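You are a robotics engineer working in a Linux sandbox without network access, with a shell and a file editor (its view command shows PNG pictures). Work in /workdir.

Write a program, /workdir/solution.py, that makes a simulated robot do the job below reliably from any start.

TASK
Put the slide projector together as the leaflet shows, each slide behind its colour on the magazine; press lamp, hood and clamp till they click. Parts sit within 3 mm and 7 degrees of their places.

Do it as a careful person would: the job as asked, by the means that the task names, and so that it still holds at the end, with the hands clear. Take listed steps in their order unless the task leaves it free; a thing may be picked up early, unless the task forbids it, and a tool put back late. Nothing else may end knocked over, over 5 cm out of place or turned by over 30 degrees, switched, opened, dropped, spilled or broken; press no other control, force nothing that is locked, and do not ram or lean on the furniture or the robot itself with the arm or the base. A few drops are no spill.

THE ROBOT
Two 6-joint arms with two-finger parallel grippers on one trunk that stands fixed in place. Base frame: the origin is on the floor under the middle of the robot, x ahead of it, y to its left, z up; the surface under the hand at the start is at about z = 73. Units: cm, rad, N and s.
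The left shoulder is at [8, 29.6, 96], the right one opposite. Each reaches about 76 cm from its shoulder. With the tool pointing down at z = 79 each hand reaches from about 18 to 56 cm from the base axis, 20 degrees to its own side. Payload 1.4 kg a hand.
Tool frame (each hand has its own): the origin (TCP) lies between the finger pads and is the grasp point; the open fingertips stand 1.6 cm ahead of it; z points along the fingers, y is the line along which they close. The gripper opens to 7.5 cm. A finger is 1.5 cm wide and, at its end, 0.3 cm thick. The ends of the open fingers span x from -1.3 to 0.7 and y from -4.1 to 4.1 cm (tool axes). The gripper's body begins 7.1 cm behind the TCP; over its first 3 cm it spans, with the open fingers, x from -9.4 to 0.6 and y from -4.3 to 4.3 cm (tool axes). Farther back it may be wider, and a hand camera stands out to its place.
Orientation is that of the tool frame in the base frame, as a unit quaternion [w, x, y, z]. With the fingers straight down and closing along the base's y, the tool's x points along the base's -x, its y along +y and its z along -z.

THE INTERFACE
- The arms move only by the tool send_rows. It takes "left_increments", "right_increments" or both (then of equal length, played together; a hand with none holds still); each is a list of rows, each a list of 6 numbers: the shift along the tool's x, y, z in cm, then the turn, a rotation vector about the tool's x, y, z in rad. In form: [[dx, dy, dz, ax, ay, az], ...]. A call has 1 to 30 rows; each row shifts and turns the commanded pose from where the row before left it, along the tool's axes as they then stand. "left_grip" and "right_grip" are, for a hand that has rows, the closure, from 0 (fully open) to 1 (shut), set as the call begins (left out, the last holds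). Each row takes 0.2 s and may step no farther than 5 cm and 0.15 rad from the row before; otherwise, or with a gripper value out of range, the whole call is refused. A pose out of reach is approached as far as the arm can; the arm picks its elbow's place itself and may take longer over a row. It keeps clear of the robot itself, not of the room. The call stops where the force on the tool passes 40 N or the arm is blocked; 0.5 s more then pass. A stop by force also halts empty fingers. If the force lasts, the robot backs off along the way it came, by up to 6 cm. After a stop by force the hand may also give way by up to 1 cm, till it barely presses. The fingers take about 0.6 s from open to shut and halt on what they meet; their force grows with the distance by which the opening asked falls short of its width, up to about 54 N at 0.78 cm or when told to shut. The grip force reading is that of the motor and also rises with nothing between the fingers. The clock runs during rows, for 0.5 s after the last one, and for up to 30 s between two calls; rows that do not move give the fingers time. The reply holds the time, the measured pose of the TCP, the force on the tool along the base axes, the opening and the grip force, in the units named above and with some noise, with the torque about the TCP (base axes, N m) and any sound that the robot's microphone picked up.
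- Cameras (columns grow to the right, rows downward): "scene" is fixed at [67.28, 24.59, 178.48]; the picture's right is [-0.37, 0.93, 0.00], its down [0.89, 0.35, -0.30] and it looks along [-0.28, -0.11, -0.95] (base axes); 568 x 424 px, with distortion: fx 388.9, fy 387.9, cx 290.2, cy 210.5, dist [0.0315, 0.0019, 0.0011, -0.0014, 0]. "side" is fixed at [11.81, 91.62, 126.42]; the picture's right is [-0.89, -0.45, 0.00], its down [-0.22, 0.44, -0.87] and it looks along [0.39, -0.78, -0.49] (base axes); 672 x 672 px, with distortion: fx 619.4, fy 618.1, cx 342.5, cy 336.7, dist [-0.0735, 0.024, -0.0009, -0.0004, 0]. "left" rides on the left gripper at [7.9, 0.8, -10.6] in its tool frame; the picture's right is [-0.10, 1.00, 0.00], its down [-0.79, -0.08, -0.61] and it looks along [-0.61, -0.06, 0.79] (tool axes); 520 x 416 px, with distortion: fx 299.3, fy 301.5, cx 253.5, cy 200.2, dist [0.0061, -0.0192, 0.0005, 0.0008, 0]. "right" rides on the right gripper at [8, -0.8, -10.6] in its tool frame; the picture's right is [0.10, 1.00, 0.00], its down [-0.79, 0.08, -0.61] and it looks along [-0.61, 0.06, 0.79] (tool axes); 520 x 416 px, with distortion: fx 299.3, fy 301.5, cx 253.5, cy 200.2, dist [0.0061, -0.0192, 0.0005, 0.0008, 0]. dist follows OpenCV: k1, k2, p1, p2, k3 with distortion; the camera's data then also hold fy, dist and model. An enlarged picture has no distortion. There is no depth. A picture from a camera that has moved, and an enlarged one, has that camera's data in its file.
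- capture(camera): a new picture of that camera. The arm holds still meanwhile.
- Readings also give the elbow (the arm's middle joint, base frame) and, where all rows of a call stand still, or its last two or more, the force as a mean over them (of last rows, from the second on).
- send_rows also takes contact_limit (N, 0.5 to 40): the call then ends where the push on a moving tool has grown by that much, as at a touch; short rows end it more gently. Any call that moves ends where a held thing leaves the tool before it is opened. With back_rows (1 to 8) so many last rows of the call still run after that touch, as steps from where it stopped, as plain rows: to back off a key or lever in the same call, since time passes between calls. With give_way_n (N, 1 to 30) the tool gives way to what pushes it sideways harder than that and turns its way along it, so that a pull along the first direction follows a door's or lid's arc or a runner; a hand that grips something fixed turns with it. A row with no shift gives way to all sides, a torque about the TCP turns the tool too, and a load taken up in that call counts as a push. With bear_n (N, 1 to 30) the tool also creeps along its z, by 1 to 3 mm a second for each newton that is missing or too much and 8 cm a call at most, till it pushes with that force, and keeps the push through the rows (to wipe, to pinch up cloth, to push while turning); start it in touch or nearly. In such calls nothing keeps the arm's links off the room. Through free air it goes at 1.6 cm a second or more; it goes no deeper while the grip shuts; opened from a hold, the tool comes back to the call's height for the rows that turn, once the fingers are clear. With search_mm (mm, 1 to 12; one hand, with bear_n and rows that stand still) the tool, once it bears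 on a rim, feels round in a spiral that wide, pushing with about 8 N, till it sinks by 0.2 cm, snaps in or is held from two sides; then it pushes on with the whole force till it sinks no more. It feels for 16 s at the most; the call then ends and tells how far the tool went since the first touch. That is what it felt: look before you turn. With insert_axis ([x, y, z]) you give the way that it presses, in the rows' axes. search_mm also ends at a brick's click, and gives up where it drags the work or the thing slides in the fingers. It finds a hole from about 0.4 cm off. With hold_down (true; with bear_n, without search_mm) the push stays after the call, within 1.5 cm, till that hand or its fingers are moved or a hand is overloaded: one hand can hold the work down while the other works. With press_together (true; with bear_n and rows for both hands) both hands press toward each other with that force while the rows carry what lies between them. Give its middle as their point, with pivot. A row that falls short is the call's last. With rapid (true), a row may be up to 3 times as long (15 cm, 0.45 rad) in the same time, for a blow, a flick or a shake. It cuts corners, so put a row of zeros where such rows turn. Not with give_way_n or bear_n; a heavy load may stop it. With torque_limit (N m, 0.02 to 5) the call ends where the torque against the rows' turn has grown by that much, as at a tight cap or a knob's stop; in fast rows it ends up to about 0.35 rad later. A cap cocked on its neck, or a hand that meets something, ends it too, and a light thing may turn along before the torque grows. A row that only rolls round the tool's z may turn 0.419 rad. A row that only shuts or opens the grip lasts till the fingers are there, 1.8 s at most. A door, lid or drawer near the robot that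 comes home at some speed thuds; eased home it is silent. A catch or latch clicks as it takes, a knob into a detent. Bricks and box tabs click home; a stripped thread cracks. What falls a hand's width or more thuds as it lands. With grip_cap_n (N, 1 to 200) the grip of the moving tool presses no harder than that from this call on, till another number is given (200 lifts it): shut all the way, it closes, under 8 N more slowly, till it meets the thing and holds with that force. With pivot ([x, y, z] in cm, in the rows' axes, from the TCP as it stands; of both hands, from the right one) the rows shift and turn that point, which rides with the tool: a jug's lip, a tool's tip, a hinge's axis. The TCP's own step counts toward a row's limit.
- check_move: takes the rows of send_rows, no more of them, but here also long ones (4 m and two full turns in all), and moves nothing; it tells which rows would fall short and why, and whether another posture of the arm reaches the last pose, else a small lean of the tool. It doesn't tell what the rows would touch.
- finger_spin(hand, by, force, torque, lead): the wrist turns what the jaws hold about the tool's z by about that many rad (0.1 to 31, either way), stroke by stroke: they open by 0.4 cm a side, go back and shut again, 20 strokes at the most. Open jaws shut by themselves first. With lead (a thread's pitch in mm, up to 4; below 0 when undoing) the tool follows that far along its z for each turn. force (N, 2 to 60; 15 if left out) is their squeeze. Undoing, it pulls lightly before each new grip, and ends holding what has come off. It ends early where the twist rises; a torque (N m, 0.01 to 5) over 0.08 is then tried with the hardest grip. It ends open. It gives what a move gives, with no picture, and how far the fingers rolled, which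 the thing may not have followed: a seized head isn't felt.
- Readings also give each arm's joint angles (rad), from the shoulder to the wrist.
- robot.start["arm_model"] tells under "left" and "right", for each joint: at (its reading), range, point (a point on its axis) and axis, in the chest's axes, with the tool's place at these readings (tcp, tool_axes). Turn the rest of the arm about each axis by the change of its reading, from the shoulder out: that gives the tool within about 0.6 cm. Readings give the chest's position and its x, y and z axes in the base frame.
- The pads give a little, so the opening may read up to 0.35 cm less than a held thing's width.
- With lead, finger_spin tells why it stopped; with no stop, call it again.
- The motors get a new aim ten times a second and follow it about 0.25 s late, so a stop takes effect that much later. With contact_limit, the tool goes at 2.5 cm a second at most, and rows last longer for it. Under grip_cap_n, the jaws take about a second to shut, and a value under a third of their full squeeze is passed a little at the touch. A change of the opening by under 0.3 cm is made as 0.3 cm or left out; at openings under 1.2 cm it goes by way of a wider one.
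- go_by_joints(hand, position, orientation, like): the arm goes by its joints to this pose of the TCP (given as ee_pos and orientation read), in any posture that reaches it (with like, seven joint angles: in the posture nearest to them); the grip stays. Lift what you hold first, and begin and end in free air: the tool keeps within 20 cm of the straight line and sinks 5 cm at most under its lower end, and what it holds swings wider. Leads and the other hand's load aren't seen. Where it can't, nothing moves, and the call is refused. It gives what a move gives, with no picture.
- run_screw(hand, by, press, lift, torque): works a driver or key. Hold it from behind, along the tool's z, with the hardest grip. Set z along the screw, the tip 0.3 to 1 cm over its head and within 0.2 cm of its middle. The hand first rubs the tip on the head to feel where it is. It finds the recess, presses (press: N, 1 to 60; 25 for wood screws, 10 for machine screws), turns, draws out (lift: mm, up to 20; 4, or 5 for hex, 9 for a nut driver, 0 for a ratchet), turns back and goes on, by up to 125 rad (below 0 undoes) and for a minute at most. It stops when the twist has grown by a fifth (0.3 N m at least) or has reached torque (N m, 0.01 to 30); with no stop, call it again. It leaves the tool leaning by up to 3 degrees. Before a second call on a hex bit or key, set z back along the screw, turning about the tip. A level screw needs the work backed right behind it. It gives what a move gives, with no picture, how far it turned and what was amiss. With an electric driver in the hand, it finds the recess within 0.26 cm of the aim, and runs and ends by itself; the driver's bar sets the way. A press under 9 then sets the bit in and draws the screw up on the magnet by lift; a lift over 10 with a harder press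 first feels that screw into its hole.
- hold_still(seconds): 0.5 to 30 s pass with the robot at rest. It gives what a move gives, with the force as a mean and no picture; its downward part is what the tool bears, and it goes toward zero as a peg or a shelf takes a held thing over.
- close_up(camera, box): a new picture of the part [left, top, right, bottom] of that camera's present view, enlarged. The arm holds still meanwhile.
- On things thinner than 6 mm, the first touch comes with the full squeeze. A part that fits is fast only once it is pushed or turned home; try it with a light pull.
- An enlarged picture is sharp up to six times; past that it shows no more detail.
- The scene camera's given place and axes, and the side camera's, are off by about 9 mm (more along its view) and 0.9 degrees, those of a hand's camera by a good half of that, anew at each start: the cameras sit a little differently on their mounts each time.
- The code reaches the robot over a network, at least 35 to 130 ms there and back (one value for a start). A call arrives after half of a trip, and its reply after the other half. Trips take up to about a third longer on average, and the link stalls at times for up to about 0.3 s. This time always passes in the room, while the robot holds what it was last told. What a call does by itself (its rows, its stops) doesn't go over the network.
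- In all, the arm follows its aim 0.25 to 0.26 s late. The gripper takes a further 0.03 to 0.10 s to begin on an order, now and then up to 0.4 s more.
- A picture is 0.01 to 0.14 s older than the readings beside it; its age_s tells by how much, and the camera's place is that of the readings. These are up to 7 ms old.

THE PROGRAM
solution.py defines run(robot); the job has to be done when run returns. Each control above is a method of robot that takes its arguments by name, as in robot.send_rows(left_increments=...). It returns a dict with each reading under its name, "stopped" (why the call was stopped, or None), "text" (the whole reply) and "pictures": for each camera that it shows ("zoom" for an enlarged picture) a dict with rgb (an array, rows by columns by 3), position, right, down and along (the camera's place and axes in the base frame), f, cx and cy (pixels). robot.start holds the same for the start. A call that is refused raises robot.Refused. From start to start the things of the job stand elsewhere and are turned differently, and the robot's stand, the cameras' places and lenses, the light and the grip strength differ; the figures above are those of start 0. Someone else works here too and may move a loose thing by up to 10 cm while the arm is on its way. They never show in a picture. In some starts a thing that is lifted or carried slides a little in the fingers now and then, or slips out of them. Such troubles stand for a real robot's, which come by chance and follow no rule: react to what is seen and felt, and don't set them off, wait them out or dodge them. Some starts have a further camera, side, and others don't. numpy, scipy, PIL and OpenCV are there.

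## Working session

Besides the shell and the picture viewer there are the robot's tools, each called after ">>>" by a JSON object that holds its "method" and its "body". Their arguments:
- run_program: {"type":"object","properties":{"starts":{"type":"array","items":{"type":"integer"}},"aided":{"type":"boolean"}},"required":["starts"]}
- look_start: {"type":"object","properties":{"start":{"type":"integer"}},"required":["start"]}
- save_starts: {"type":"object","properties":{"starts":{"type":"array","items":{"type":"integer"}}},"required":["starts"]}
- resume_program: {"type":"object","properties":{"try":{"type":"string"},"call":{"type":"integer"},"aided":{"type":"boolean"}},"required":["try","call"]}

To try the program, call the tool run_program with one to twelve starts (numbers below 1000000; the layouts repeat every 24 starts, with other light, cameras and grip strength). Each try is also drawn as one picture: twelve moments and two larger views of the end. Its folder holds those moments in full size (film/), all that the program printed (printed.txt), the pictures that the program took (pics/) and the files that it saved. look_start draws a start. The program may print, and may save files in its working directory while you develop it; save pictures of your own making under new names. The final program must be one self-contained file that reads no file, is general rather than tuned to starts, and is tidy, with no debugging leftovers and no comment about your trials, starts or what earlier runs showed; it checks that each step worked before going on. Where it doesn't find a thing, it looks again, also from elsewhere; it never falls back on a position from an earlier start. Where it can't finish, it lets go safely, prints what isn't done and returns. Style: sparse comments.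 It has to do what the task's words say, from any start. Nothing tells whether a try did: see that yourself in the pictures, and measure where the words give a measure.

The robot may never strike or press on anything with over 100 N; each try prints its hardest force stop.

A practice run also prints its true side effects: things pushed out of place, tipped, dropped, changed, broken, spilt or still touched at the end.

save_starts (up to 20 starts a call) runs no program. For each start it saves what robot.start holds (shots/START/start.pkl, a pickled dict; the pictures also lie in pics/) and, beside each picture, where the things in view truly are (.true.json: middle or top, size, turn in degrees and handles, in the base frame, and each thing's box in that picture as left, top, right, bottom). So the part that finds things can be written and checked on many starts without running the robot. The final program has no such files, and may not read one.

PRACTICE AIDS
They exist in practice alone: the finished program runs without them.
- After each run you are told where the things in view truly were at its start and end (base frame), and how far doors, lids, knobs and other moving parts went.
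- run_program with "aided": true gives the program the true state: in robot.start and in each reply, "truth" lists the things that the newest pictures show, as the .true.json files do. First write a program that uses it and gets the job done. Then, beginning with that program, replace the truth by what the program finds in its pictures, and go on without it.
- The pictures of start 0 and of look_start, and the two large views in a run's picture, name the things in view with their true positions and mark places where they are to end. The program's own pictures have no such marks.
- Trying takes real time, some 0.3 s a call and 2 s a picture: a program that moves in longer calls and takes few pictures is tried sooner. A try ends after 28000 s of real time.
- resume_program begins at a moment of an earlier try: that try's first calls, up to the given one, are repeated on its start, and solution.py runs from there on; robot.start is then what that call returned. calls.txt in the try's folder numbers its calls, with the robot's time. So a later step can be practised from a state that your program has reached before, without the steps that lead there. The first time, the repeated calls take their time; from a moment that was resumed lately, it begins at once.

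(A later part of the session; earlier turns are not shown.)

```bash
cd /workdir && cat src/kin.py src/shape.py src/models.py
```

```text
from functools import lru_cache

import numpy as np
from scipy.spatial.transform import Rotation as Rot

EX, EY, EZ = np.eye(3)
TOP = 73.0


def unit(v):
    v = np.asarray(v, float)
    return v / np.linalg.norm(v, axis=-1, keepdims=True)


def rot(axis, angle=1.0):
    return Rot.from_rotvec(np.asarray(axis, float) * angle).as_matrix()


def rotvec(R):
    return Rot.from_matrix(R[..., :3, :3]).as_rotvec()


def frame(R=np.eye(3), p=(0, 0, 0)):
    T = np.eye(4)
    T[:3, :3], T[:3, 3] = R, p
    return T


def shift(x, y=None, z=None):
    return frame(p=x if y is None else (x, y, z))


def turn(axis, angle):
    return frame(rot(axis, angle))


def inv(T):
    return frame(T[:3, :3].T, -T[:3, :3].T @ T[:3, 3])


def apply(T, P):
    return np.asarray(P, float) @ T[:3, :3].T + T[:3, 3]


def wrap(a):
    return (a + np.pi) % (2 * np.pi) - np.pi


def carry(start, end):
    """Matrix that restates a small motion (shift, turn) about the point start as one about the point end."""
    A = np.eye(6)
    A[:3, 3:] = np.cross(np.eye(3), np.subtract(end, start)).T
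    return A


class Kinematics:
    """Closed-form model of one arm, with its sizes taken from the robot's own description."""

    def __init__(self, model, chest):
        keep = [0, 1, 3, 4, 5, 6]
        self.at = np.array(model['at'])[keep]
        self.range = np.array(model['range'])[keep]
        self.point = np.array(model['point'])[keep] + chest
        self.axis = unit(np.array(model['axis'])[keep])
        R = Rot.from_matrix(np.array(model['tool_axes']).T).as_matrix()
        self.tool = frame(R, np.array(model['tcp']) + chest)
        P, A = self.point, self.axis
        self.base = np.array([P[0, 0], P[0, 1], P[1, 2]])
        out = np.cross(A[1], EZ)
        self.azimuth = np.arctan2(out[1], out[0])
        self.spin = np.sign(A[0, 2])
        self.r0 = (P[1] - self.base) @ out
        upper, fore = P[2] - P[1], P[3] - P[2]
        self.l1, self.l2 = np.hypot(upper @ out, upper[2]), np.hypot(fore @ out, fore[2])
        link = np.cross(A[4], A[3])
        link *= np.sign(link @ R[:, 2])
        self.l3 = (P[4] - P[3]) @ link
        self.wrist = apply(inv(self.tool), P[3] + self.l3 * link)
        self.zero = np.zeros(6)
        self.sign = np.array([self.spin, 1, 1, 1, np.sign(A[4] @ np.cross(link, A[1])), np.sign(A[5] @ R[:, 2])])
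        self.zero = self.at - self._angles(self.tool[None])[0][0]

    def _angles(self, T):
        R, W = T[:, :3, :3], T[:, :3, 3] + T[:, :3, :3] @ self.wrist - self.base
        az = np.arctan2(W[:, 1], W[:, 0])
        out = np.stack([np.cos(az), np.sin(az), 0 * az], 1)
        side = np.cross(EZ, out)
        z = R[:, :, 2]
        pitch = np.arctan2((z * out).sum(1), z[:, 2]) % (2 * np.pi)
        lean = np.arcsin(np.clip((z * side).sum(1), -1, 1))
        ahead = np.cos(pitch)[:, None] * out - np.sin(pitch)[:, None] * EZ
        roll = np.arctan2((np.cross(ahead, R[:, :, 0]) * z).sum(1), (ahead * R[:, :, 0]).sum(1))
        r = np.hypot(W[:, 0], W[:, 1]) - self.r0 - self.l3 * np.sin(pitch)
        h = W[:, 2] - self.l3 * np.cos(pitch)
        d = np.hypot(r, h)
        bend = np.arccos(np.clip((d * d - self.l1 ** 2 - self.l2 ** 2) / (2 * self.l1 * self.l2), -1, 1))
        first = np.arctan2(r, h) - np.arctan2(self.l2 * np.sin(bend), self.l1 + self.l2 * np.cos(bend))
        q = np.stack([az, first, bend, pitch - first - bend, lean, roll], 1) * self.sign + self.zero
        return q, self.l1 + self.l2 - d

    def solve(self, T):
        """Joint angles of poses, the reach left over (cm) and the distance from the nearest joint stop (rad)."""
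        q, spare = self._angles(T.reshape(-1, 4, 4))
        free = np.minimum(q - self.range[:, 0], self.range[:, 1] - q).min(1)
        return (q, spare, free) if T.ndim == 3 else (q[0], spare[0], free[0])

    def chain(self, q):
        T, out = np.eye(4), []
        for a, p, d in zip(self.axis, self.point, np.asarray(q) - self.at):
            R = rot(a, d)
            T = T @ frame(R, p - R @ p)
            out.append(T)
        return out

    def forward(self, q):
        return self.chain(q)[-1] @ self.tool


NEAR = 2.5


class Solid:
    """A convex body lofted through rings of points. Edges: 'all', 'outline' (rounded bodies) or 'none'."""

    def __init__(self, rings, paint, edges='all'):
        V = np.array(rings, float)
        m, n = V.shape[:2]
        N = np.roll(V, -1, 1)
        normals = np.concatenate([np.cross(N[1:] - V[:-1], V[1:] - N[:-1]).reshape(-1, 3), np.cross(V[[0, -1]], N[[0, -1]]).sum(1)])
        points = np.concatenate([V[:-1].reshape(-1, 3), V[[0, -1], 0]])
        self.points = V.reshape(-1, 3)
        normals = unit(normals)
        normals *= np.sign(((points - self.points.mean(0)) * normals).sum(1))[:, None]
        self.normals, self.offsets = normals, (normals @ self.points.T).max(1)
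        side = np.arange((m - 1) * n).reshape(m - 1, n)
        faces = np.vstack([np.full(n, side.size), side, np.full(n, side.size + 1)])
        self.a = np.concatenate([self.points, V[:-1].reshape(-1, 3)])
        self.b = np.concatenate([N.reshape(-1, 3), V[1:].reshape(-1, 3)])
        self.n1 = normals[np.concatenate([faces[:-1].ravel(), side.ravel()])]
        self.n2 = normals[np.concatenate([faces[1:].ravel(), np.roll(side, 1, 1).ravel()])]
        self.crease = ((self.n1 * self.n2).sum(1) < 0.88) & (edges == 'all')
        self.paint, self.drawn = paint, edges != 'none'
        self.slanted = (np.abs(normals).max(1) < 0.99).any() and np.ptp(self.points, axis=0).min() > 0.5 and n in (3, 24)


def lift(outline, z, axis=2):
    ring = np.column_stack([outline, np.full(len(outline), z)])
    return ring[:, [[2, 0, 1], [0, 2, 1], [0, 1, 2]][axis]]


def rectangle(x0, x1, y0, y1, radius=0.0, steps=4):
    (x0, x1), (y0, y1) = sorted((x0, x1)), sorted((y0, y1))
    if not radius:
        return np.array([[x1, y1], [x0, y1], [x0, y0], [x1, y0]])
    a = np.linspace(0, np.pi / 2, steps)
    corners = rectangle(x0 + radius, x1 - radius, y0 + radius, y1 - radius)
    return np.vstack([c + radius * np.column_stack([np.cos(a + k * np.pi / 2), np.sin(a + k * np.pi / 2)]) for k, c in enumerate(corners)])


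def circle(radius, centre=(0, 0), n=24):
    a = np.arange(n) * 2 * np.pi / n
    return radius * np.column_stack([np.cos(a), np.sin(a)]) + centre


def prism(outline, lo, hi, paint, axis=2, edges='all'):
    return Solid([lift(outline, lo, axis), lift(outline, hi, axis)], paint, edges)


def box(x0, x1, y0, y1, z0, z1, paint, edges='all'):
    return prism(rectangle(x0, x1, y0, y1), z0, z1, paint, 2, edges)


def bevelled(x0, x1, y0, y1, z0, z1, depth, cuts, paint):
    """A box whose end at z1 is drawn in by cuts = (at x0, at x1, at y0, at y1) over the last depth."""
    sx, sy, sz = np.sign([x1 - x0, y1 - y0, z1 - z0])
    foot, top = rectangle(x0, x1, y0, y1), rectangle(x0 + sx * cuts[0], x1 - sx * cuts[1], y0 + sy * cuts[2], y1 - sy * cuts[3])
    return Solid([lift(foot, z0), lift(foot, z1 - sz * depth), lift(top, z1)], paint)


def rounded(x0, x1, y0, y1, z0, z1, corner, fillet, paint, foot=True, steps=3):
    a = np.linspace(0, np.pi / 2, 3)
    levels = [(z0 + fillet * (1 - np.cos(t)), fillet * (1 - np.sin(t))) for t in a] if foot else [(z0, 0)]
    levels += [(z1 - fillet * (1 - np.sin(t)), fillet * (1 - np.cos(t))) for t in a]
    return Solid([lift(rectangle(x0 + d, x1 - d, y0 + d, y1 - d, max(corner - d, 0.02), steps), z) for z, d in levels], paint, 'outline')


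def lathe(profile, paint, axis=2, centre=(0, 0), edges='all'):
    return Solid([lift(circle(r, centre), z, axis) for z, r in profile], paint, edges)


class Model:
    def __init__(self, solids):
        self.solids = solids
        drawn = [(k, s) for k, s in enumerate(solids) if s.drawn] or [(0, solids[0])]
        for name in ('a', 'b', 'n1', 'n2', 'crease'):
            setattr(self, name, np.concatenate([getattr(s, name) for _, s in drawn]))
        self.owner = np.concatenate([np.full(len(s.a), k) for k, s in drawn])
        self.low = np.array([s.points.min(0) for s in solids])
        self.high = np.array([s.points.max(0) for s in solids])
        self.points = np.concatenate([s.points for s in solids])
        self.centre = (self.low.min(0) + self.high.max(0)) / 2
        self.radius = np.linalg.norm(self.points - self.centre, axis=1).max()
        size = self.high - self.low
        area = np.bincount([PAINTS[s.paint] for s in solids], (size * np.roll(size, 1, 1)).sum(1))
        self.shares = {k: a / area.sum() for k, a in enumerate(area) if a and k > PAINTS['glass']}
        self.field = None

    def distance(self, P):
        """Distance of points from the body, up to NEAR, read from a grid that is made at first use."""
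        cell, corner = max(0.06, self.radius / 170), self.low.min(0) - NEAR
        if self.field is None:
            self.field = np.full(((self.high.max(0) + NEAR - corner) / cell + 1).astype(int), NEAR, np.float16)
            for s, low, high in zip(self.solids, self.low, self.high):
                lo, hi = ((low - NEAR - corner) / cell + 1e-6).astype(int), ((high + NEAR - corner) / cell + 1 - 1e-6).astype(int)
                X = np.ix_(*[np.float32(c + cell * np.arange(a, b)) for c, a, b in zip(corner, lo, hi)])
                d = np.sqrt(sum(np.maximum(np.maximum(float(a) - x, x - float(b)), 0) ** 2 for x, a, b in zip(X, low, high)))
                for n, offset in zip(s.normals.tolist(), s.offsets.tolist()) if s.slanted else ():
                    d = np.maximum(d, n[0] * X[0] + n[1] * X[1] + (n[2] * X[2] - offset))
                part = self.field[lo[0]:hi[0], lo[1]:hi[1], lo[2]:hi[2]]
                part[:] = np.minimum(part, d)
        i, j, k = np.moveaxis(((P - corner) / cell + 0.5).astype(np.int32), -1, 0)
        return self.field.ravel()[np.ravel_multi_index((i, j, k), self.field.shape, mode='clip')].astype(np.float32)

    @lru_cache(None)
    def skin(self, spacing):
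        """Points along the edges and across the faces of the body."""
        out = []
        for s, low, high in zip(self.solids, self.low, self.high):
            grid = np.stack(np.meshgrid(*[np.linspace(a, b, int((b - a) / spacing) + 2) for a, b in zip(low, high)]), -1).reshape(-1, 3)
            depth = (grid @ s.normals.T - s.offsets).max(1)
            steps = np.linspace(0, 1, int((high - low).max() / spacing) + 2)[:, None, None]
            out += [grid[np.abs(depth) < 0.05], (s.a + steps * (s.b - s.a)).reshape(-1, 3)]
        out = np.concatenate(out)
        return out[np.unique(np.rint(out / (0.8 * spacing)), axis=0, return_index=True)[1]]


def cast(origin, rays, scene):
    """First hits of unit rays on a list of (model, pose) before the table: range, model, solid, paint and normal."""
    n = len(rays)
    reach, normal = np.full(n, 1e4), np.tile(EZ, (n, 1))
    which, solid, paint = np.full(n, -1), np.full(n, -1), np.where(rays[:, 2] < -0.2, PAINTS['table'], 0)
    for k, (model, T) in enumerate(scene):
        o, D = (origin - T[:3, 3]) @ T[:3, :3], rays @ T[:3, :3]
        c = model.centre - o
        near = np.flatnonzero(c @ c - (D @ c) ** 2 < model.radius ** 2)
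        if not len(near):
            continue
        slope = (1 / (D[near] + 1e-9)).astype(np.float32)
        enter, leave = -np.inf, np.inf
        for i in range(3):
            t0 = (model.low[:, i] - o[i] - 1e-3).astype(np.float32)[:, None] * slope[:, i]
            t1 = (model.high[:, i] - o[i] + 1e-3).astype(np.float32)[:, None] * slope[:, i]
            enter, leave = np.maximum(enter, np.minimum(t0, t1)), np.minimum(leave, np.maximum(t0, t1))
        inside = (enter < leave) & (leave > 0) & (enter < reach[near])
        for j in np.flatnonzero(inside.any(1)):
            s, i = model.solids[j], near[inside[j]]
            along = D[i] @ s.normals.T + 1e-12
            t = (s.offsets - s.normals @ o) / along
            front = np.where(along < 0, t, -np.inf)
            face, first = front.argmax(1), front.max(1)
            hit = (first < np.where(along > 0, t, np.inf).min(1)) & (first > 0) & (first < reach[i] - 1e-4)
            i = i[hit]
            reach[i], which[i], solid[i], paint[i], normal[i] = first[hit], k, j, PAINTS[s.paint], s.normals[face[hit]] @ T[:3, :3].T
    return reach, which, solid, paint, normal


COLOURS = {
    'unknown': (100, 100, 100), 'glass': (100, 100, 100), 'table': (62, 78, 66), 'wood': (134, 110, 75),
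    'deck': (93, 97, 97), 'dark': (47, 47, 45), 'finger': (56, 55, 52), 'china': (178, 174, 157),
    'cream': (151, 146, 125), 'beige': (129, 116, 87), 'steel': (134, 133, 123), 'brass': (133, 105, 44),
    'bulb': (141, 138, 124), 'scarlet': (133, 63, 54), 'filter': (70, 109, 74), 'paper': (194, 188, 168),
    'red': (143, 64, 53), 'orange': (174, 105, 57), 'yellow': (175, 149, 61), 'green': (70, 105, 68),
    'blue': (59, 78, 115), 'purple': (89, 64, 105), 'white': (172, 168, 154)}
PAINTS = {name: k for k, name in enumerate(COLOURS)}
LABELS = ('green', 'red', 'white', 'blue', 'yellow', 'purple', 'orange')
SIGNS = (-1, 1)
DECK, AXIS_Y, AXIS_Z, BOARD = 3.0, 4.0, 6.3, 0.8
SLOTS = {'mirror': (-11.0, 0.38), 'rear': (-5.0, 0.48), 'filter': (-2.8, 0.28), 'front': (-0.6, 0.48)}
SOCKET_X, HOOD_X, GATE_X, CRADLE_X, WELL = -8.1, -5.7, 2.6, 8.4, (1.0, -4.8)
OPTICS_HOLDERS = ((-7.5, 0.38), (-2.5, 0.48), (2.5, 0.48), (7.5, 0.28))
SLIDE_HOLDERS = tuple((3.0 * k, 0.23) for k in range(-3, 4))
HOLDER_Y, RING, LENS_REST, LENS_OFFSET = -10.5, (5.0, -0.5), (-4.55, 9.52), 0.58


def slot(x, y, half, foot, top, paint, cut):
    out = []
    for s in SIGNS:
        inner = y + s * 2.58
        out.append(bevelled(x - half - 0.26, x + half + 0.26, inner, inner + s * 0.26, foot, top, 0.2, (0, 0, cut, 0), paint))
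        out += [bevelled(x + t * half, x + t * (half + 0.26), y + s * 2.15, inner, foot, top, 0.2, (cut, 0, 0, 0), paint) for t in SIGNS]
    return out


def cradle(x, y, foot, bed, top, paint):
    out = [box(x + t * 1.28, x + t * 2.11, y - 1.96, y + 1.96, foot, bed, paint) for t in SIGNS]
    return out + [bevelled(x + t * 1.28, x + t * 2.11, y + s * 1.96, y + s * 2.71, foot, top, 0.22, (0.19, 0.19, 0.17, 0), paint)
                  for s in SIGNS for t in SIGNS]


def fence(x, y, a, b, top, paint):
    out = [bevelled(x + s * a, x + s * (a + 0.4), y - b - 0.4, y + b + 0.4, DECK, top, 0.24, (0.22, 0, 0, 0), paint) for s in SIGNS]
    return out + [bevelled(x - a, x + a, y + s * b, y + s * (b + 0.4), DECK, top, 0.24, (0, 0, 0.22, 0), paint) for s in SIGNS]


def disc(radius, level, paint, axis=2, centre=(0, 0), height=0.01):
    return lathe([(level, radius), (level + height, radius)], paint, axis, centre)


def projector_model():
    y = AXIS_Y
    out = [rounded(-13.5, 13.5, -8.8, 8.8, 0, DECK, 1.2, 0.25, 'deck', steps=6)]
    for x, half in SLOTS.values():
        out += [box(x - half, x + half, y - 2.58, y + 2.58, DECK, 3.8, 'dark'), *slot(x, y, half, DECK, 5.8, 'dark', 0.11)]
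    out += [disc(1.41, DECK, 'china', 2, (SOCKET_X, y), 1.4), disc(0.95, 4.4, 'glass', 2, (SOCKET_X, y))]
    for y0, y1, z0, z1 in ((-3.2, 3.2, DECK, 4.5), (-3.2, 3.2, 8.1, 9.6), (-3.2, -1.8, 4.5, 8.1), (1.8, 3.2, 4.5, 8.1)):
        out.append(rounded(GATE_X - 0.4, GATE_X + 0.4, y + y0, y + y1, z0, z1, 0.12, 0.12, 'dark'))
    out += cradle(CRADLE_X, y, DECK, 4.4, 6.5, 'deck')
    out += [box(CRADLE_X - 1.28, CRADLE_X + 1.28, y + s * 1.96, y + s * 2.71, DECK, 5.3, 'deck') for s in SIGNS]
    out += fence(HOOD_X, y, 6.67, 3.77, 3.6, 'deck') + fence(*WELL, 5.72, 2.9, 3.7, 'dark')
    return Model(out + [disc(0.22, DECK, 'steel', 2, (s * 12.4, v), 0.05) for s in SIGNS for v in (-7.7, -1.43)])


def magazine_model(labels=LABELS):
    a, b, inner_a, inner_b, floor = 5.66, 2.835, 5.34, 2.535, 0.375
    out = [box(-inner_a, inner_a, -inner_b, inner_b, 0, floor, 'beige')]
    for s in SIGNS:
        out.append(box(s * inner_a, s * a, -b, b, 0, 2.6, 'beige'))
        out.append(bevelled(-inner_a, inner_a, s * inner_b, s * b, 0, 2.6, 0.15, (0, 0, 0.13, 0), 'beige'))
        for k in range(8):
            x0, x1 = max(1.5 * (k - 4) + 0.2, -inner_a), min(1.5 * (k - 3) - 0.2, inner_a)
            out.append(bevelled(x0, x1, s * 1.93, s * inner_b, floor, 2.57, 0.22, (0.22 * (k > 0), 0.22 * (k < 7), 0, 0), 'beige'))
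    out.append(rounded(a - 0.2, a + 1.53, -0.98, 0.98, 1.36, 2.34, 0.15, 0.15, 'dark'))
    return Model(out + [box(1.5 * (k - 3) - 0.6, 1.5 * (k - 3) + 0.6, -b - 0.01, -b, 0.89, 2.3, c) for k, c in enumerate(labels)])


def lens_model():
    return Model([disc(2.145, -3.85, 'dark', 0, height=1.1), disc(1.91, -2.75, 'steel', 0, height=4.41),
                  disc(2.15, 1.66, 'dark', 0, height=2.19), disc(2.2, 2.46, 'scarlet', 0, height=0.29)])


def hood_model():
    vents = [box(x - 0.114, x + 0.114, s * 3.7, s * 3.71, 2.27, 5.2, 'dark') for s in SIGNS for x in -5.1 + 0.705 * np.arange(9)]
    return Model([box(-6.6, 6.6, -3.7, 3.7, 0, 6.72, 'cream'), rounded(-4.78, 2.98, -1.45, 1.45, 6.72, 8.45, 0.17, 0.17, 'dark', foot=False),
                  disc(1.9, 6.6, 'glass', 0, (0, 3.3)), *vents])


def lamp_model():
    return Model([lathe([(0, 0.68), (0.08, 0.76), (1.62, 0.76)], 'brass'),
                  lathe([(1.62, 0.79), (2.03, 1.1), (4.94, 1.1)], 'bulb', edges='outline'),
                  lathe([(4.94, 1.1), (5.25, 1.1), (5.68, 0.88), (6.0, 0.55)], 'dark', edges='outline'), disc(1.102, 4.94, 'dark')])


def clamp_model():
    legs = [bevelled(-1.23, 1.23, s * 1.99, s * 2.69, 3.13, 0, 0.3, (0.18, 0.18, 0.2, 0), 'scarlet') for s in SIGNS]
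    return Model([rounded(-1.23, 1.23, -2.65, 2.65, 3.13, 3.77, 0.14, 0.14, 'scarlet'), *legs])


def plate_model(half, paint, *windows):
    return Model([box(-half, half, -2.5, 2.5, -2.5, 2.5, paint), *windows])


def tray_model(holders):
    out = [prism(rectangle(-10.74, 10.74, -15, 15, 1.0, 6), 0, BOARD, 'wood')]
    for x, half in holders:
        out += slot(x, HOLDER_Y, half, BOARD, 2.15, 'wood', 0.01)
    if holders is OPTICS_HOLDERS:
        return Model(out + [disc(1.45, BOARD, 'wood', 2, RING, 1.3), disc(0.95, 2.1, 'glass', 2, RING)])
    return Model(out + (cradle(*LENS_REST, BOARD, 1.4, 3.3, 'wood') if holders else []))


FINGER = ((1.41, -0.51, -0.03, 0.26), (-1.09, -2.94, 0.1, 0.69), (-2.82, -4.33, 0.19, 1.36), (-4.32, -6.23, 0.27, 2.2), (-6.3, -9.4, 0.37, 2.4))


@lru_cache(64)
def finger_model(opening):
    out = [box(-9.4, 0.75, -max(opening / 2 + 2.4, 4.3), max(opening / 2 + 2.4, 4.3), -10, -6.2, 'finger', 'none'),
           lathe([(-30, 4.2), (-10, 3.6)], 'finger', 2, (-4.4, 0), 'none'), box(-1, 10.2, -2, 2, -14, -11, 'finger', 'none')]
    for s in SIGNS:
        rings = [[(x, s * (opening / 2 + y), z) for x, y in ((0.69, inner), (back, inner), (back, outer), (0.69, outer))] for z, back, inner, outer in FINGER]
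        out += [Solid(rings[k:k + 2], 'finger', 'outline' if k < 3 else 'none') for k in range(4)]
    return Model(out)


BULGE = lathe([(-0.75, 0.3), (-0.64, 1.2), (-0.4, 1.9), (0.4, 1.9), (0.64, 1.2), (0.75, 0.3)], 'glass', 0)
MODELS = {
    'projector': projector_model(), 'magazine': magazine_model(), 'lens': lens_model(), 'hood': hood_model(),
    'lamp': lamp_model(), 'clamp': clamp_model(), 'condenser': plate_model(0.39, 'dark', BULGE),
    'mirror': plate_model(0.3, 'steel', disc(2.06, -0.31, 'dark', 0), disc(2.06, 0.3, 'glass', 0)),
    'filter': plate_model(0.2, 'filter', disc(2.06, -0.21, 'glass', 0, height=0.42)),
    'board': tray_model(()), 'optics tray': tray_model(OPTICS_HOLDERS), 'slide tray': tray_model(SLIDE_HOLDERS),
    'leaflet': Model([prism(np.array([[0, 0], [15.3, 0], [15.2, 26.7]]), -21.1, 21.1, 'paper', 1)]),
    **{c: plate_model(0.15, c, box(-0.16, 0.16, -1.75, 1.75, -1.16, 1.16, 'glass')) for c in LABELS}}
```

```bash
cd /workdir && cat src/see.py src/find.py
```

```text
import cv2
from numpy.lib.stride_tricks import sliding_window_view
from scipy.optimize import linear_sum_assignment

TONE = np.log(np.array(list(COLOURS.values())) + 25.0)
VAGUE = np.isin(list(COLOURS), ('unknown', 'glass', 'steel'))


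def moved(T, delta):
    """T shifted by delta[:3] and turned about its own origin by delta[3:], both in the base's axes."""
    return frame(rot(delta[3:]) @ T[:3, :3], T[:3, 3] + delta[:3])


def sample(image, uv):
    flat = uv.reshape(-1, 2).astype(np.float32)
    flat = np.concatenate([flat, np.zeros((512 - len(flat) % 512, 2), np.float32)]).reshape(-1, 512, 2)
    out = cv2.remap(image, flat[..., 0], flat[..., 1], cv2.INTER_LINEAR, borderMode=cv2.BORDER_REPLICATE)
    return out.reshape(-1, *image.shape[2:])[:uv.size // 2].reshape(*uv.shape[:-1], *image.shape[2:])


class View:
    """An undistorted picture with the pose of its camera."""

    def __init__(self, picture, pose):
        self.rgb, self.pose = picture['rgb'], pose
        self.f, self.c = float(picture['f']), np.array([picture['cx'], picture['cy']], float)
        self.size = np.array(self.rgb.shape[1::-1])
        self.log = np.log(cv2.GaussianBlur(self.rgb.astype(np.float32), (0, 0), 0.8) + 25)

    @property
    def eye(self):
        return self.pose[:3, 3]

    def depth(self, P):
        return (P - self.eye) @ self.pose[:3, 2]

    def project(self, P):
        Q = (P - self.eye) @ self.pose[:3, :3]
        return Q[..., :2] / np.maximum(Q[..., 2:], 1e-3) * self.f + self.c

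    def rays(self, uv):
        return unit(np.concatenate([(uv - self.c) / self.f, np.ones(uv.shape[:-1] + (1,))], -1)) @ self.pose[:3, :3].T

    def on_level(self, uv, z):
        rays = self.rays(np.asarray(uv, float))
        return self.eye + rays * (z - self.eye[2]) / np.minimum(rays[..., 2:], -1e-3)

    def holds(self, uv, margin=3):
        return ((uv >= margin) & (uv <= self.size - 1 - margin)).all(-1)

    def slopes(self, cell):
        soft = cv2.GaussianBlur(self.log, (0, 0), 0.45 * cell)
        return [cv2.Sobel(soft, -1, x, 1 - x, scale=cell / 16) for x in (1, 0)]

    def cast(self, uv, scene):
        return cast(self.eye, self.rays(uv), scene)


class Edges:
    """Points along the edges of a model that a view should show, with the step in colour expected at each."""

    def __init__(self, view, model, T, others=(), spacing=6.0, limit=900, gap=1.5):
        eye = apply(inv(T), view.eye)
        f1, f2 = ((eye - model.a) * model.n1).sum(1) > 0, ((eye - model.a) * model.n2).sum(1) > 0
        A, B = apply(T, model.a), apply(T, model.b)
        index = np.flatnonzero(((f1 != f2) | (model.crease & f1)) & (view.depth(A) > 1) & (view.depth(B) > 1))
        length = np.minimum(np.linalg.norm(view.project(A[index]) - view.project(B[index]), axis=1), 2000)
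        ends = np.cumsum(length)
        at = np.arange(spacing / 2, ends[-1] if len(ends) else 0, spacing)
        k = np.searchsorted(ends, at)
        index, part = index[k], 1 - (ends[k] - at) / length[k]
        P = A[index] + (B - A)[index] * part[:, None]
        keep = np.flatnonzero(view.holds(view.project(P), 5))
        keep = keep[np.linspace(0, len(keep) - 1, min(len(keep), 2 * limit)).astype(int)]
        self.index, self.part, self.model = index[keep], part[keep], model
        P, uv, normal = self.place(view, T)
        n = len(P)
        reach, which, solid, paint, facing = [x.reshape(2, n, *x.shape[1:]) for x in view.cast(np.concatenate([uv - gap * normal, uv + gap * normal]), [(model, T), *others])]
        distance = np.linalg.norm(P - view.eye, axis=1)
        slack = 0.03 + 8 * gap * distance / view.f
        own = (which == 0) & (solid == model.owner[self.index]) & (np.abs(reach - distance) < slack)
        seen = own.any(0) & (reach > distance - slack).all(0)
        tone = TONE[paint] + 0.22 * (facing[..., 2:] - 1)
        step = tone[1] - tone[0]
        size = np.linalg.norm(step, axis=1) / np.sqrt(3)
        vague = VAGUE[paint].any(0)
        same = (paint[0] == paint[1]) & ~vague
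        seen &= ~(same & ((facing[0] * facing[1]).sum(1) > 0.9))
        self.weight = np.where(same, 0.4, np.where(vague, 0.7, 1.0))
        self.step = np.where((~vague & ~same & (size > 0.2))[:, None], step / (3 * size[:, None] ** 2 + 1e-9) ** 0.5, 0).astype(np.float32)
        self.paint, self.own = paint.T, own.T
        keep = np.flatnonzero(seen)
        self.select(keep[np.linspace(0, len(keep) - 1, min(len(keep), limit)).astype(int)])

    def select(self, keep):
        for name in ('index', 'part', 'weight', 'step', 'paint', 'own'):
            setattr(self, name, getattr(self, name)[keep])

    def place(self, view, T, model=None):
        model = model or self.model
        A, B = model.a[self.index], model.b[self.index]
        P = apply(T, A + (B - A) * self.part[:, None])
        uv = view.project(P)
        t = view.project(P + 0.01 * unit(B - A) @ T[:3, :3].T) - uv
        return P, uv, unit(np.column_stack([-t[:, 1], t[:, 0]]) + 1e-12)

    def profiles(self, view, uv, normal, reach):
        """How much each place along the normals, out to reach pixels, looks like the expected edge (0 to 1)."""
        offsets = np.arange(-reach - 1, reach + 2)[None, :, None] * normal[:, None]
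        along = 2.0 * np.column_stack([normal[:, 1], -normal[:, 0]])[:, None]
        left, middle, right = [sample(view.log, uv[:, None] + offsets + s * along) for s in (-1, 0, 1)]
        mean = (left + middle + right) / 3
        found = strength((mean[:, 2:] - mean[:, :-2]) / 2, (right - left)[:, 1:-1] / 4, self.step[:, None])
        return found * view.holds(uv[:, None] + offsets[:, 1:-1], 1)


def strength(across, along, step):
    """How much a slope of colour looks like an edge with the given step; a step of zero stands for any."""
    dot = lambda a, b: np.einsum('...c,...c->...', a, b)
    g = np.where(step.any(-1), dot(across, step), np.sqrt(dot(across, across))) - 0.6 * np.sqrt(dot(along, along)) - 0.004
    g = np.maximum(g, 0)
    return g / (g + 0.05)


def jacobian(view, P, normal, pivot):
    """Pixels that the points move along the given picture directions for a small motion (shift, turn about pivot)."""
    Q = (P - view.eye) @ view.pose[:3, :3]
    g = np.column_stack([normal, -(normal * Q[:, :2]).sum(1) / Q[:, 2]]) * (view.f / Q[:, 2:]) @ view.pose[:3, :3].T
    return np.hstack([g, np.cross(P - pivot, g)])


def peaks(profile, count=3):
    """Sub-pixel places and heights of the highest peaks of each profile."""
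    a, b, c = profile[:, :-2], profile[:, 1:-1], profile[:, 2:]
    height = np.where((b >= a) & (b > c), b, 0)
    place = np.arange(b.shape[1]) - (b.shape[1] - 1) / 2 + np.clip(0.5 * (a - c) / np.minimum(a - 2 * b + c, -1e-6), -0.5, 0.5)
    best = np.argsort(-height, 1)[:, :count]
    return np.take_along_axis(place, best, 1), np.take_along_axis(height, best, 1)


def nearest(place, height, predicted, width):
    match = height * np.exp(-0.5 * ((place - predicted[:, None]) / width) ** 2)
    k = match.argmax(1)[:, None]
    return np.take_along_axis(place, k, 1)[:, 0], np.take_along_axis(match, k, 1)[:, 0]


def spread(shift_cm, turn_deg):
    """A diagonal covariance from standard deviations of position and of rotation."""
    return np.diag(np.concatenate([np.broadcast_to(shift_cm, 3), np.radians(np.broadcast_to(turn_deg, 3))]) ** 2)


def draw_from(cov, count):
    values, vectors = np.linalg.eigh(cov)
    return np.random.default_rng(1).standard_normal((count, 6)) * np.sqrt(np.maximum(values, 0)) @ vectors.T


def guesses(view, edges, T, cov, count=6):
    """Likely motions of a model: turns and scales drawn from cov, each tried at every shift in the picture."""
    some = np.linspace(0, len(edges.index) - 1, min(len(edges.index), 160)).astype(int)
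    P, uv, normal = [x[some] for x in edges.place(view, T)]
    J = np.stack([jacobian(view, P, np.tile(e, (len(P), 1)), T[:3, 3]) for e in np.eye(2)], 1)
    mean = J.mean(0)
    across = mean @ cov @ mean.T
    gain = cov @ mean.T @ np.linalg.inv(across)
    rest = draw_from(cov - gain @ mean @ cov, 120) * np.linspace(0, 1.3, 120)[:, None] ** 0.5
    warp = np.einsum('nij,rj->rni', J, rest)
    sigma = np.sqrt(across.diagonal().max())
    cell = float(np.clip(max(sigma / 14, np.sqrt((warp ** 2).mean()) / 2.5), 2, 7))
    half, margin = int(min(2.8 * sigma, 220) / cell) + 1, int(min(np.abs(warp).max() / cell + 1, 12))
    warp = np.clip(np.rint(warp / cell).astype(int), -margin, margin) + margin
    grid = cell * np.stack(np.meshgrid(*[np.arange(-half - margin, half + margin + 1)] * 2), -1).astype(np.float32)
    slopes = view.slopes(cell)
    score = np.zeros((len(rest), 2 * half + 1, 2 * half + 1), np.float32)
    for i, k in enumerate(some):
        at = (uv[i] + grid @ (J[i] @ gain).T).astype(np.float32)
        gx, gy = [cv2.remap(g, at, None, cv2.INTER_NEAREST) for g in slopes]
        nx, ny = normal[i].astype(np.float32)
        response = strength(nx * gx + ny * gy, ny * gx - nx * gy, edges.step[k])
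        response = cv2.GaussianBlur(response, (3, 3), 0.7) - 0.7 * cv2.blur(response, (9, 9))
        score += sliding_window_view(response * float(edges.weight[k]), score.shape[1:])[warp[:, i, 1], warp[:, i, 0]]
    shifts = grid[margin:-margin, margin:-margin]
    top = score.max(0) - 0.004 * edges.weight[some].sum() * ((shifts @ np.linalg.inv(across)) * shifts).sum(-1)
    rows, columns = np.nonzero(top == cv2.dilate(top, np.ones((3, 3))))
    order = np.argsort(-top[rows, columns])[:count]
    return [gain @ shifts[r, c] + rest[score[:, r, c].argmax()] for r, c in zip(rows[order], columns[order])], cell


class Fit:
    """A pose, the share of its edges that the picture bears out, and what the picture alone tells about it."""

    def __init__(self, pose, support=0.0, count=0, info=np.zeros((6, 6)), pull=np.zeros(6), cost=0.0):
        self.pose, self.support, self.count, self.info, self.pull, self.cost = pose, support, count, info, pull, cost
        self.merit, self.colour = support - 0.004 * cost, 0.0
        self.good = count >= 25 and support > 0.39 + 6 / count and cost < 30


def difference(T, start):
    return np.concatenate([T[:3, 3] - start[:3, 3], rotvec(T[:3, :3] @ start[:3, :3].T)])


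def settle(view, edges, now, T, prior, width):
    """One robust step from the pose now toward the nearest edges, narrowing as it goes."""
    P, uv, normal = edges.place(view, now)
    J, offset, delta = jacobian(view, P, normal, now[:3, 3]), difference(now, T), np.zeros(6)
    place, height = peaks(edges.profiles(view, uv, normal, int(2.5 * width) + 1), 4)
    weight = edges.weight * min(0.5, 60 / edges.weight.sum())
    for width in np.geomspace(width, 1.0, 7):
        found, trust = nearest(place, height, J @ delta, width)
        w = weight * trust / width
        info = (J.T * w) @ J
        delta = np.linalg.solve(info + prior, (J.T * w) @ found - prior @ offset)
    support = edges.weight @ nearest(place, height, J @ delta, 1.3)[1] / edges.weight.sum()
    pull = prior @ (offset + delta)
    return Fit(moved(now, delta), support, len(J), info, pull, pull @ (offset + delta))


def fit(view, model, T, cov, others=(), start=None, spacing=4.0):
    """Pose of a model from its edges in a view, given a guess T and that guess's covariance."""
    prior, start = np.linalg.inv(cov), T if start is None else start
    edges = Edges(view, model, start, others, spacing)
    if len(edges.index) < 12:
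        return Fit(T)
    deltas, cell = guesses(view, edges, start, cov)
    found = [settle(view, edges, moved(start, delta), T, prior, 1.3 * cell) for delta in [np.zeros(6), *deltas]]
    found = sorted(found, key=lambda f: -f.merit)[:3]
    best = max((settle(view, edges, f.pose, T, prior, 3.0) for f in found), key=lambda f: f.merit)
    for _ in range(3):
        edges, before = Edges(view, model, best.pose, others, spacing), best.pose
        if len(edges.index) < 12:
            return Fit(T)
        best = settle(view, edges, before, T, prior, 2.2)
        if np.abs(edges.place(view, best.pose)[1] - edges.place(view, before)[1]).max() < 1.0:
            break
    return best


def stitch(wide, tiles):
    """One picture made of enlarged parts of a fixed camera's view, with the plain picture filling the gaps."""
    f, size = tiles[0]['f'], np.array(tiles[0]['rgb'].shape[1::-1])
    centres = np.array([[t['cx'], t['cy']] for t in tiles])
    c = centres.max(0)
    shape = tuple((c - centres.min(0) + size).astype(int).tolist())
    own = np.array([[wide['f'], 0, wide['cx']], [0, wide.get('fy', wide['f']), wide['cy']], [0, 0, 1]])
    maps = cv2.initUndistortRectifyMap(own, np.array(wide.get('dist', np.zeros(5))), None, np.array([[f, 0, c[0]], [0, f, c[1]], [0, 0, 1]]), shape, cv2.CV_32FC1)
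    rgb = cv2.remap(wide['rgb'], *maps, cv2.INTER_LINEAR, borderMode=cv2.BORDER_REPLICATE)
    plain = rgb.copy()
    for tile, centre in zip(tiles, centres):
        k = f / tile['f']
        A = np.column_stack([k * np.eye(2), c - k * centre])
        same = cv2.warpAffine(plain, A, tuple(size.tolist()), flags=cv2.WARP_INVERSE_MAP, borderMode=cv2.BORDER_REPLICATE)
        gain = np.median((same[::4, ::4] + 0.5) / (tile['rgb'][::4, ::4] + 0.5), axis=(0, 1))
        cv2.warpAffine(np.clip(tile['rgb'] * gain, 0, 255).astype(np.uint8), A, shape, rgb, cv2.INTER_LINEAR, cv2.BORDER_TRANSPARENT)
    return dict(rgb=rgb, f=f, cx=c[0], cy=c[1])


def shades(rgb):
    """Lightness and two hue coordinates of colours."""
    x = np.log(np.asarray(rgb, np.float32) + 10)
    return np.stack([x.mean(-1), x[..., 0] - x[..., 1], x[..., 2] - x[..., 1]], -1)


SHADES = shades(list(COLOURS.values()))
VIVID = ('brass', 'scarlet', 'filter', 'red', 'orange', 'yellow', 'green', 'blue', 'purple')
PALE = ('china', 'cream', 'bulb', 'paper', 'white')
SHADOW_TINT = np.array([0.1, -0.15], np.float32)
HUE_WIDTHS = {'dark': 0.1, 'wood': 0.05, 'steel': 0.05, 'bulb': 0.05, 'white': 0.05, 'paper': 0.05}


def likeness(seen, name):
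    """How well colours (as shades) agree with a paint, from 0 to 1, allowing for shadow."""
    shade = SHADES[PAINTS[name]]
    d, hue = seen - shade, shade[1:]
    off = d[..., 1:] - ((0.05, -0.04) if name == 'dark' else np.clip(-d[..., :1], 0, 0.6) * SHADOW_TINT * (name not in ('table', 'wood')))
    off = off + np.clip(-(off @ hue) / (hue @ hue), -0.1, 0.3 if name in VIVID else 0.2)[..., None] * hue
    width = 0.07 if name in VIVID else HUE_WIDTHS.get(name, 0.03)
    light = np.where(d[..., 0] > 0, d[..., 0] / (0.25 if name == 'dark' else 0.45), d[..., 0] / (0.45 if name in PALE else 0.7))
    return np.exp(-0.5 * ((off ** 2).sum(-1) / width ** 2 + light ** 4))


def headings(ways, step=12):
    """Each way of resting (axis and angle of its tilt, and the turn that repeats it) at every heading."""
    return [rot(EZ, np.radians(a)) @ rot(axis, np.radians(tilt)) for axis, tilt, period in ways for a in np.arange(0, period, step)]


PLATE_RESTS = headings([(EY, 0, 180), (EY, 90, 90), (EY, 45, 360)])
RESTS = {
    'projector': headings([(EY, 0, 360)]), 'board': headings([(EY, 0, 180)]),
    'leaflet': [rot(EZ, a) for a in np.radians(np.arange(-24, 25, 6))],
    'hood': headings([(EY, 0, 360), (EX, 90, 360), (EX, -90, 360)]), 'magazine': headings([(EY, 0, 360), (EX, 90, 360), (EX, -90, 360)]),
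    'lens': headings([(EY, 0, 360), (EY, 25, 360), (EY, -25, 360), (EY, 90, 1), (EY, -90, 1)]),
    'clamp': headings([(EY, 90, 360), (EY, 0, 180), (EY, 180, 180), (EX, 90, 360)]), 'lamp': headings([(EY, 90, 360), (EY, 0, 1)]),
    'mirror': headings([(EY, 0, 360), (EY, 90, 90), (EY, -90, 90)]),
    'condenser': PLATE_RESTS, 'filter': PLATE_RESTS, **{c: headings([(EY, 0, 180), (EY, 90, 180), (EY, 45, 360)]) for c in LABELS}}


class Survey:
    """Finds things in a view by their colours, with the table's green as the measure of the light."""

    def __init__(self, view):
        self.view = view
        seen = shades(cv2.GaussianBlur(view.rgb.astype(np.float32), (0, 0), 0.7))
        few, table = seen[::5, ::5].reshape(-1, 3), SHADES[PAINTS['table']]
        green = few[(few[:, 1] < 0.5 * table[1]) & (few[:, 2] - few[:, 1] < 0.3)]
        self.seen = seen + table - (np.median(green, 0) if len(green) > 200 else table)
        self.matches, self.evidences = {}, {}
        self.ground = np.maximum(self.match('table'), self.match('wood'))
        self.taken = np.zeros(seen.shape[:2], np.uint8)
        bare = cv2.morphologyEx(np.uint8(self.match('table') > 0.4), cv2.MORPH_OPEN, np.ones((5, 5)))
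        count, labels, stats, _ = cv2.connectedComponentsWithStats(bare)
        large = 1 + np.flatnonzero(stats[1:, cv2.CC_STAT_AREA] > 0.02 * stats[1:, cv2.CC_STAT_AREA].max(initial=0))
        self.outline = cv2.convexHull(cv2.findNonZero(np.uint8(np.isin(labels, large))))[:, 0] if count > 1 else np.zeros((1, 2), np.int32)
        self.table = cv2.fillConvexPoly(np.zeros_like(self.taken), self.outline, 1)

    def match(self, name):
        if name not in self.matches:
            self.matches[name] = likeness(self.seen, name)
        return self.matches[name]

    def evidence(self, paint):
        """For each pixel, from -1 to 1: how much it speaks for this paint against the bare table or a tray."""
        if paint not in self.evidences:
            name = list(COLOURS)[paint]
            match, ground, other = self.match(name), self.ground, 0.3
            if name in ('wood', 'beige', 'paper'):
                ground, other = np.maximum(self.match('table'), self.match('wood') - match), 0.3 * (name == 'beige')
            found = match * (1 - ground) - (1 - match) * (other + (1 - other) * ground) * (0.5 if name == 'steel' else 1)
            self.evidences[paint] = found if name in VIVID else np.where(self.table, found, np.float32(0 if name == 'paper' else -0.4))
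        return self.evidences[paint]

    def take(self, model, T, margin=3):
        for solid in model.solids:
            hull = cv2.convexHull(self.view.project(apply(T, solid.points)).astype(np.int32))
            cv2.fillConvexPoly(self.taken, hull, 1)
            cv2.polylines(self.taken, [hull], True, 1, margin)

    def agreement(self, model, T, others=()):
        """Mean evidence over what the view shows of a model."""
        view, uv = self.view, self.view.project(apply(T, model.points))
        lo, hi = np.clip(uv.min(0), 0, view.size - 1).astype(int), np.clip(uv.max(0), 0, view.size - 1).astype(int)
        step = 1 + int(np.sqrt((hi - lo).prod()) / 70)
        uv = np.mgrid[lo[0]:hi[0] + 1:step, lo[1]:hi[1] + 1:step].reshape(2, -1).T
        _, which, _, paint, _ = view.cast(uv, [(model, T), *others])
        own = (which == 0) & (paint > PAINTS['glass'])
        total = sum(self.evidence(k)[uv[own & (paint == k), 1], uv[own & (paint == k), 0]].sum() for k in np.unique(paint[own]))
        return total / max(own.sum(), 10)

    def sites(self, model, radius, count, allowed):
        """Places where the model's paints gather, on a picture shrunk to some pixels per radius."""
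        k = min(1.0, 10 / radius)
        shrink = lambda image: cv2.resize(np.float32(image), None, fx=k, fy=k, interpolation=cv2.INTER_AREA)
        free, heat = 1 - shrink(self.taken), 0
        for paint, share in model.shares.items():
            near = cv2.GaussianBlur(shrink(np.maximum(self.evidence(paint), 0)) * free, (0, 0), 0.45 * radius * k)
            heat = heat + np.sqrt(share * np.maximum(near, 0))
        rows, columns = np.nonzero((heat == cv2.dilate(heat, np.ones((7, 7)))) & (heat > 0.08))
        uv = (np.column_stack([columns, rows])[np.argsort(-heat[rows, columns])] + 0.5) / k
        return [p for p in uv if allowed(self.view.on_level(p, TOP))][:count]

    def placings(self, kind, level, allowed, count):
        """Rough poses from matching the painted outline of each way of resting around the likely sites."""
        view, model = self.view, MODELS[kind]
        radius = model.radius * view.f / np.linalg.norm(view.on_level(view.size / 2, TOP) - view.eye)
        k = min(1.0, 24 / radius)
        maps = {paint: cv2.resize(np.float32(np.where(self.taken, -0.1, self.evidence(paint))), None, fx=k, fy=k, interpolation=cv2.INTER_AREA)
                for paint in model.shares}
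        tries = []
        for n, site in enumerate(self.sites(model, radius, count, allowed)):
            base = level(view.on_level(site, TOP + 1))
            half = int(1.1 * k * model.radius * view.f / view.depth(view.on_level(site, base + model.radius / 2))) + 1
            reach, middle = int(0.8 * half), np.rint((site + 0.5) * k - 0.5)
            grid = (np.stack(np.meshgrid(*[np.arange(-half, half + 1)] * 2), -1) + middle + 0.5) / k - 0.5
            corner = np.float32(np.column_stack([np.eye(2), half + reach - middle]))
            crops = {paint: cv2.warpAffine(image, corner, (2 * (half + reach) + 1,) * 2, flags=cv2.INTER_NEAREST) for paint, image in maps.items()}
            for R in RESTS[kind]:
                height = base - ((model.points - model.centre) @ R[2]).min()
                place = lambda uv: frame(R, view.on_level(uv, height) - R @ model.centre)
                paints = view.cast(grid.reshape(-1, 2), [(model, place(grid[half, half]))])[3].reshape(grid.shape[:2])
                score = sum(cv2.matchTemplate(crops[paint], np.float32(paints == paint), cv2.TM_CCORR) for paint in crops)
                _, top, _, at = cv2.minMaxLoc(score)
                tries.append((top, n, place(grid[half, half] + (np.array(at) - reach) / k)))
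        chosen, marks = [], model.points[::3]
        for top, n, T in sorted(tries, key=lambda t: -t[0]):
            like = any(np.abs(apply(T, marks) - apply(other, marks)).max() < 0.45 * model.radius for _, other in chosen)
            if top > 0 and not like and sum(m == n for m, _ in chosen) < 3:
                chosen.append((n, T))
        return [T for _, T in chosen[:3 * count]]

    def check(self, kind, T, cov, scene):
        result = fit(self.view, MODELS[kind], T, cov, scene, spacing=2.5)
        result.colour = self.agreement(MODELS[kind], result.pose, scene)
        result.merit = (result.merit + 0.5 * result.colour) * result.count / (result.count + 20)
        return result

    def find(self, kind, scene, level=lambda P: TOP, allowed=lambda P: True, count=3):
        """The best fit among the likely places of a thing."""
        model, found = MODELS[kind], [Fit(np.eye(4))]
        for T in self.placings(kind, level, allowed, count):
            lever, (height, tilt) = carry(apply(T, model.centre), T[:3, 3]), (0.3, 5) if model.radius < 10 else (1.0, 0.7)
            found.append(self.check(kind, T, lever @ spread([0.2 + 0.04 * model.radius] * 2 + [height], [tilt, tilt, 7]) @ lever.T, scene))
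        return max(found, key=lambda f: f.merit)
```

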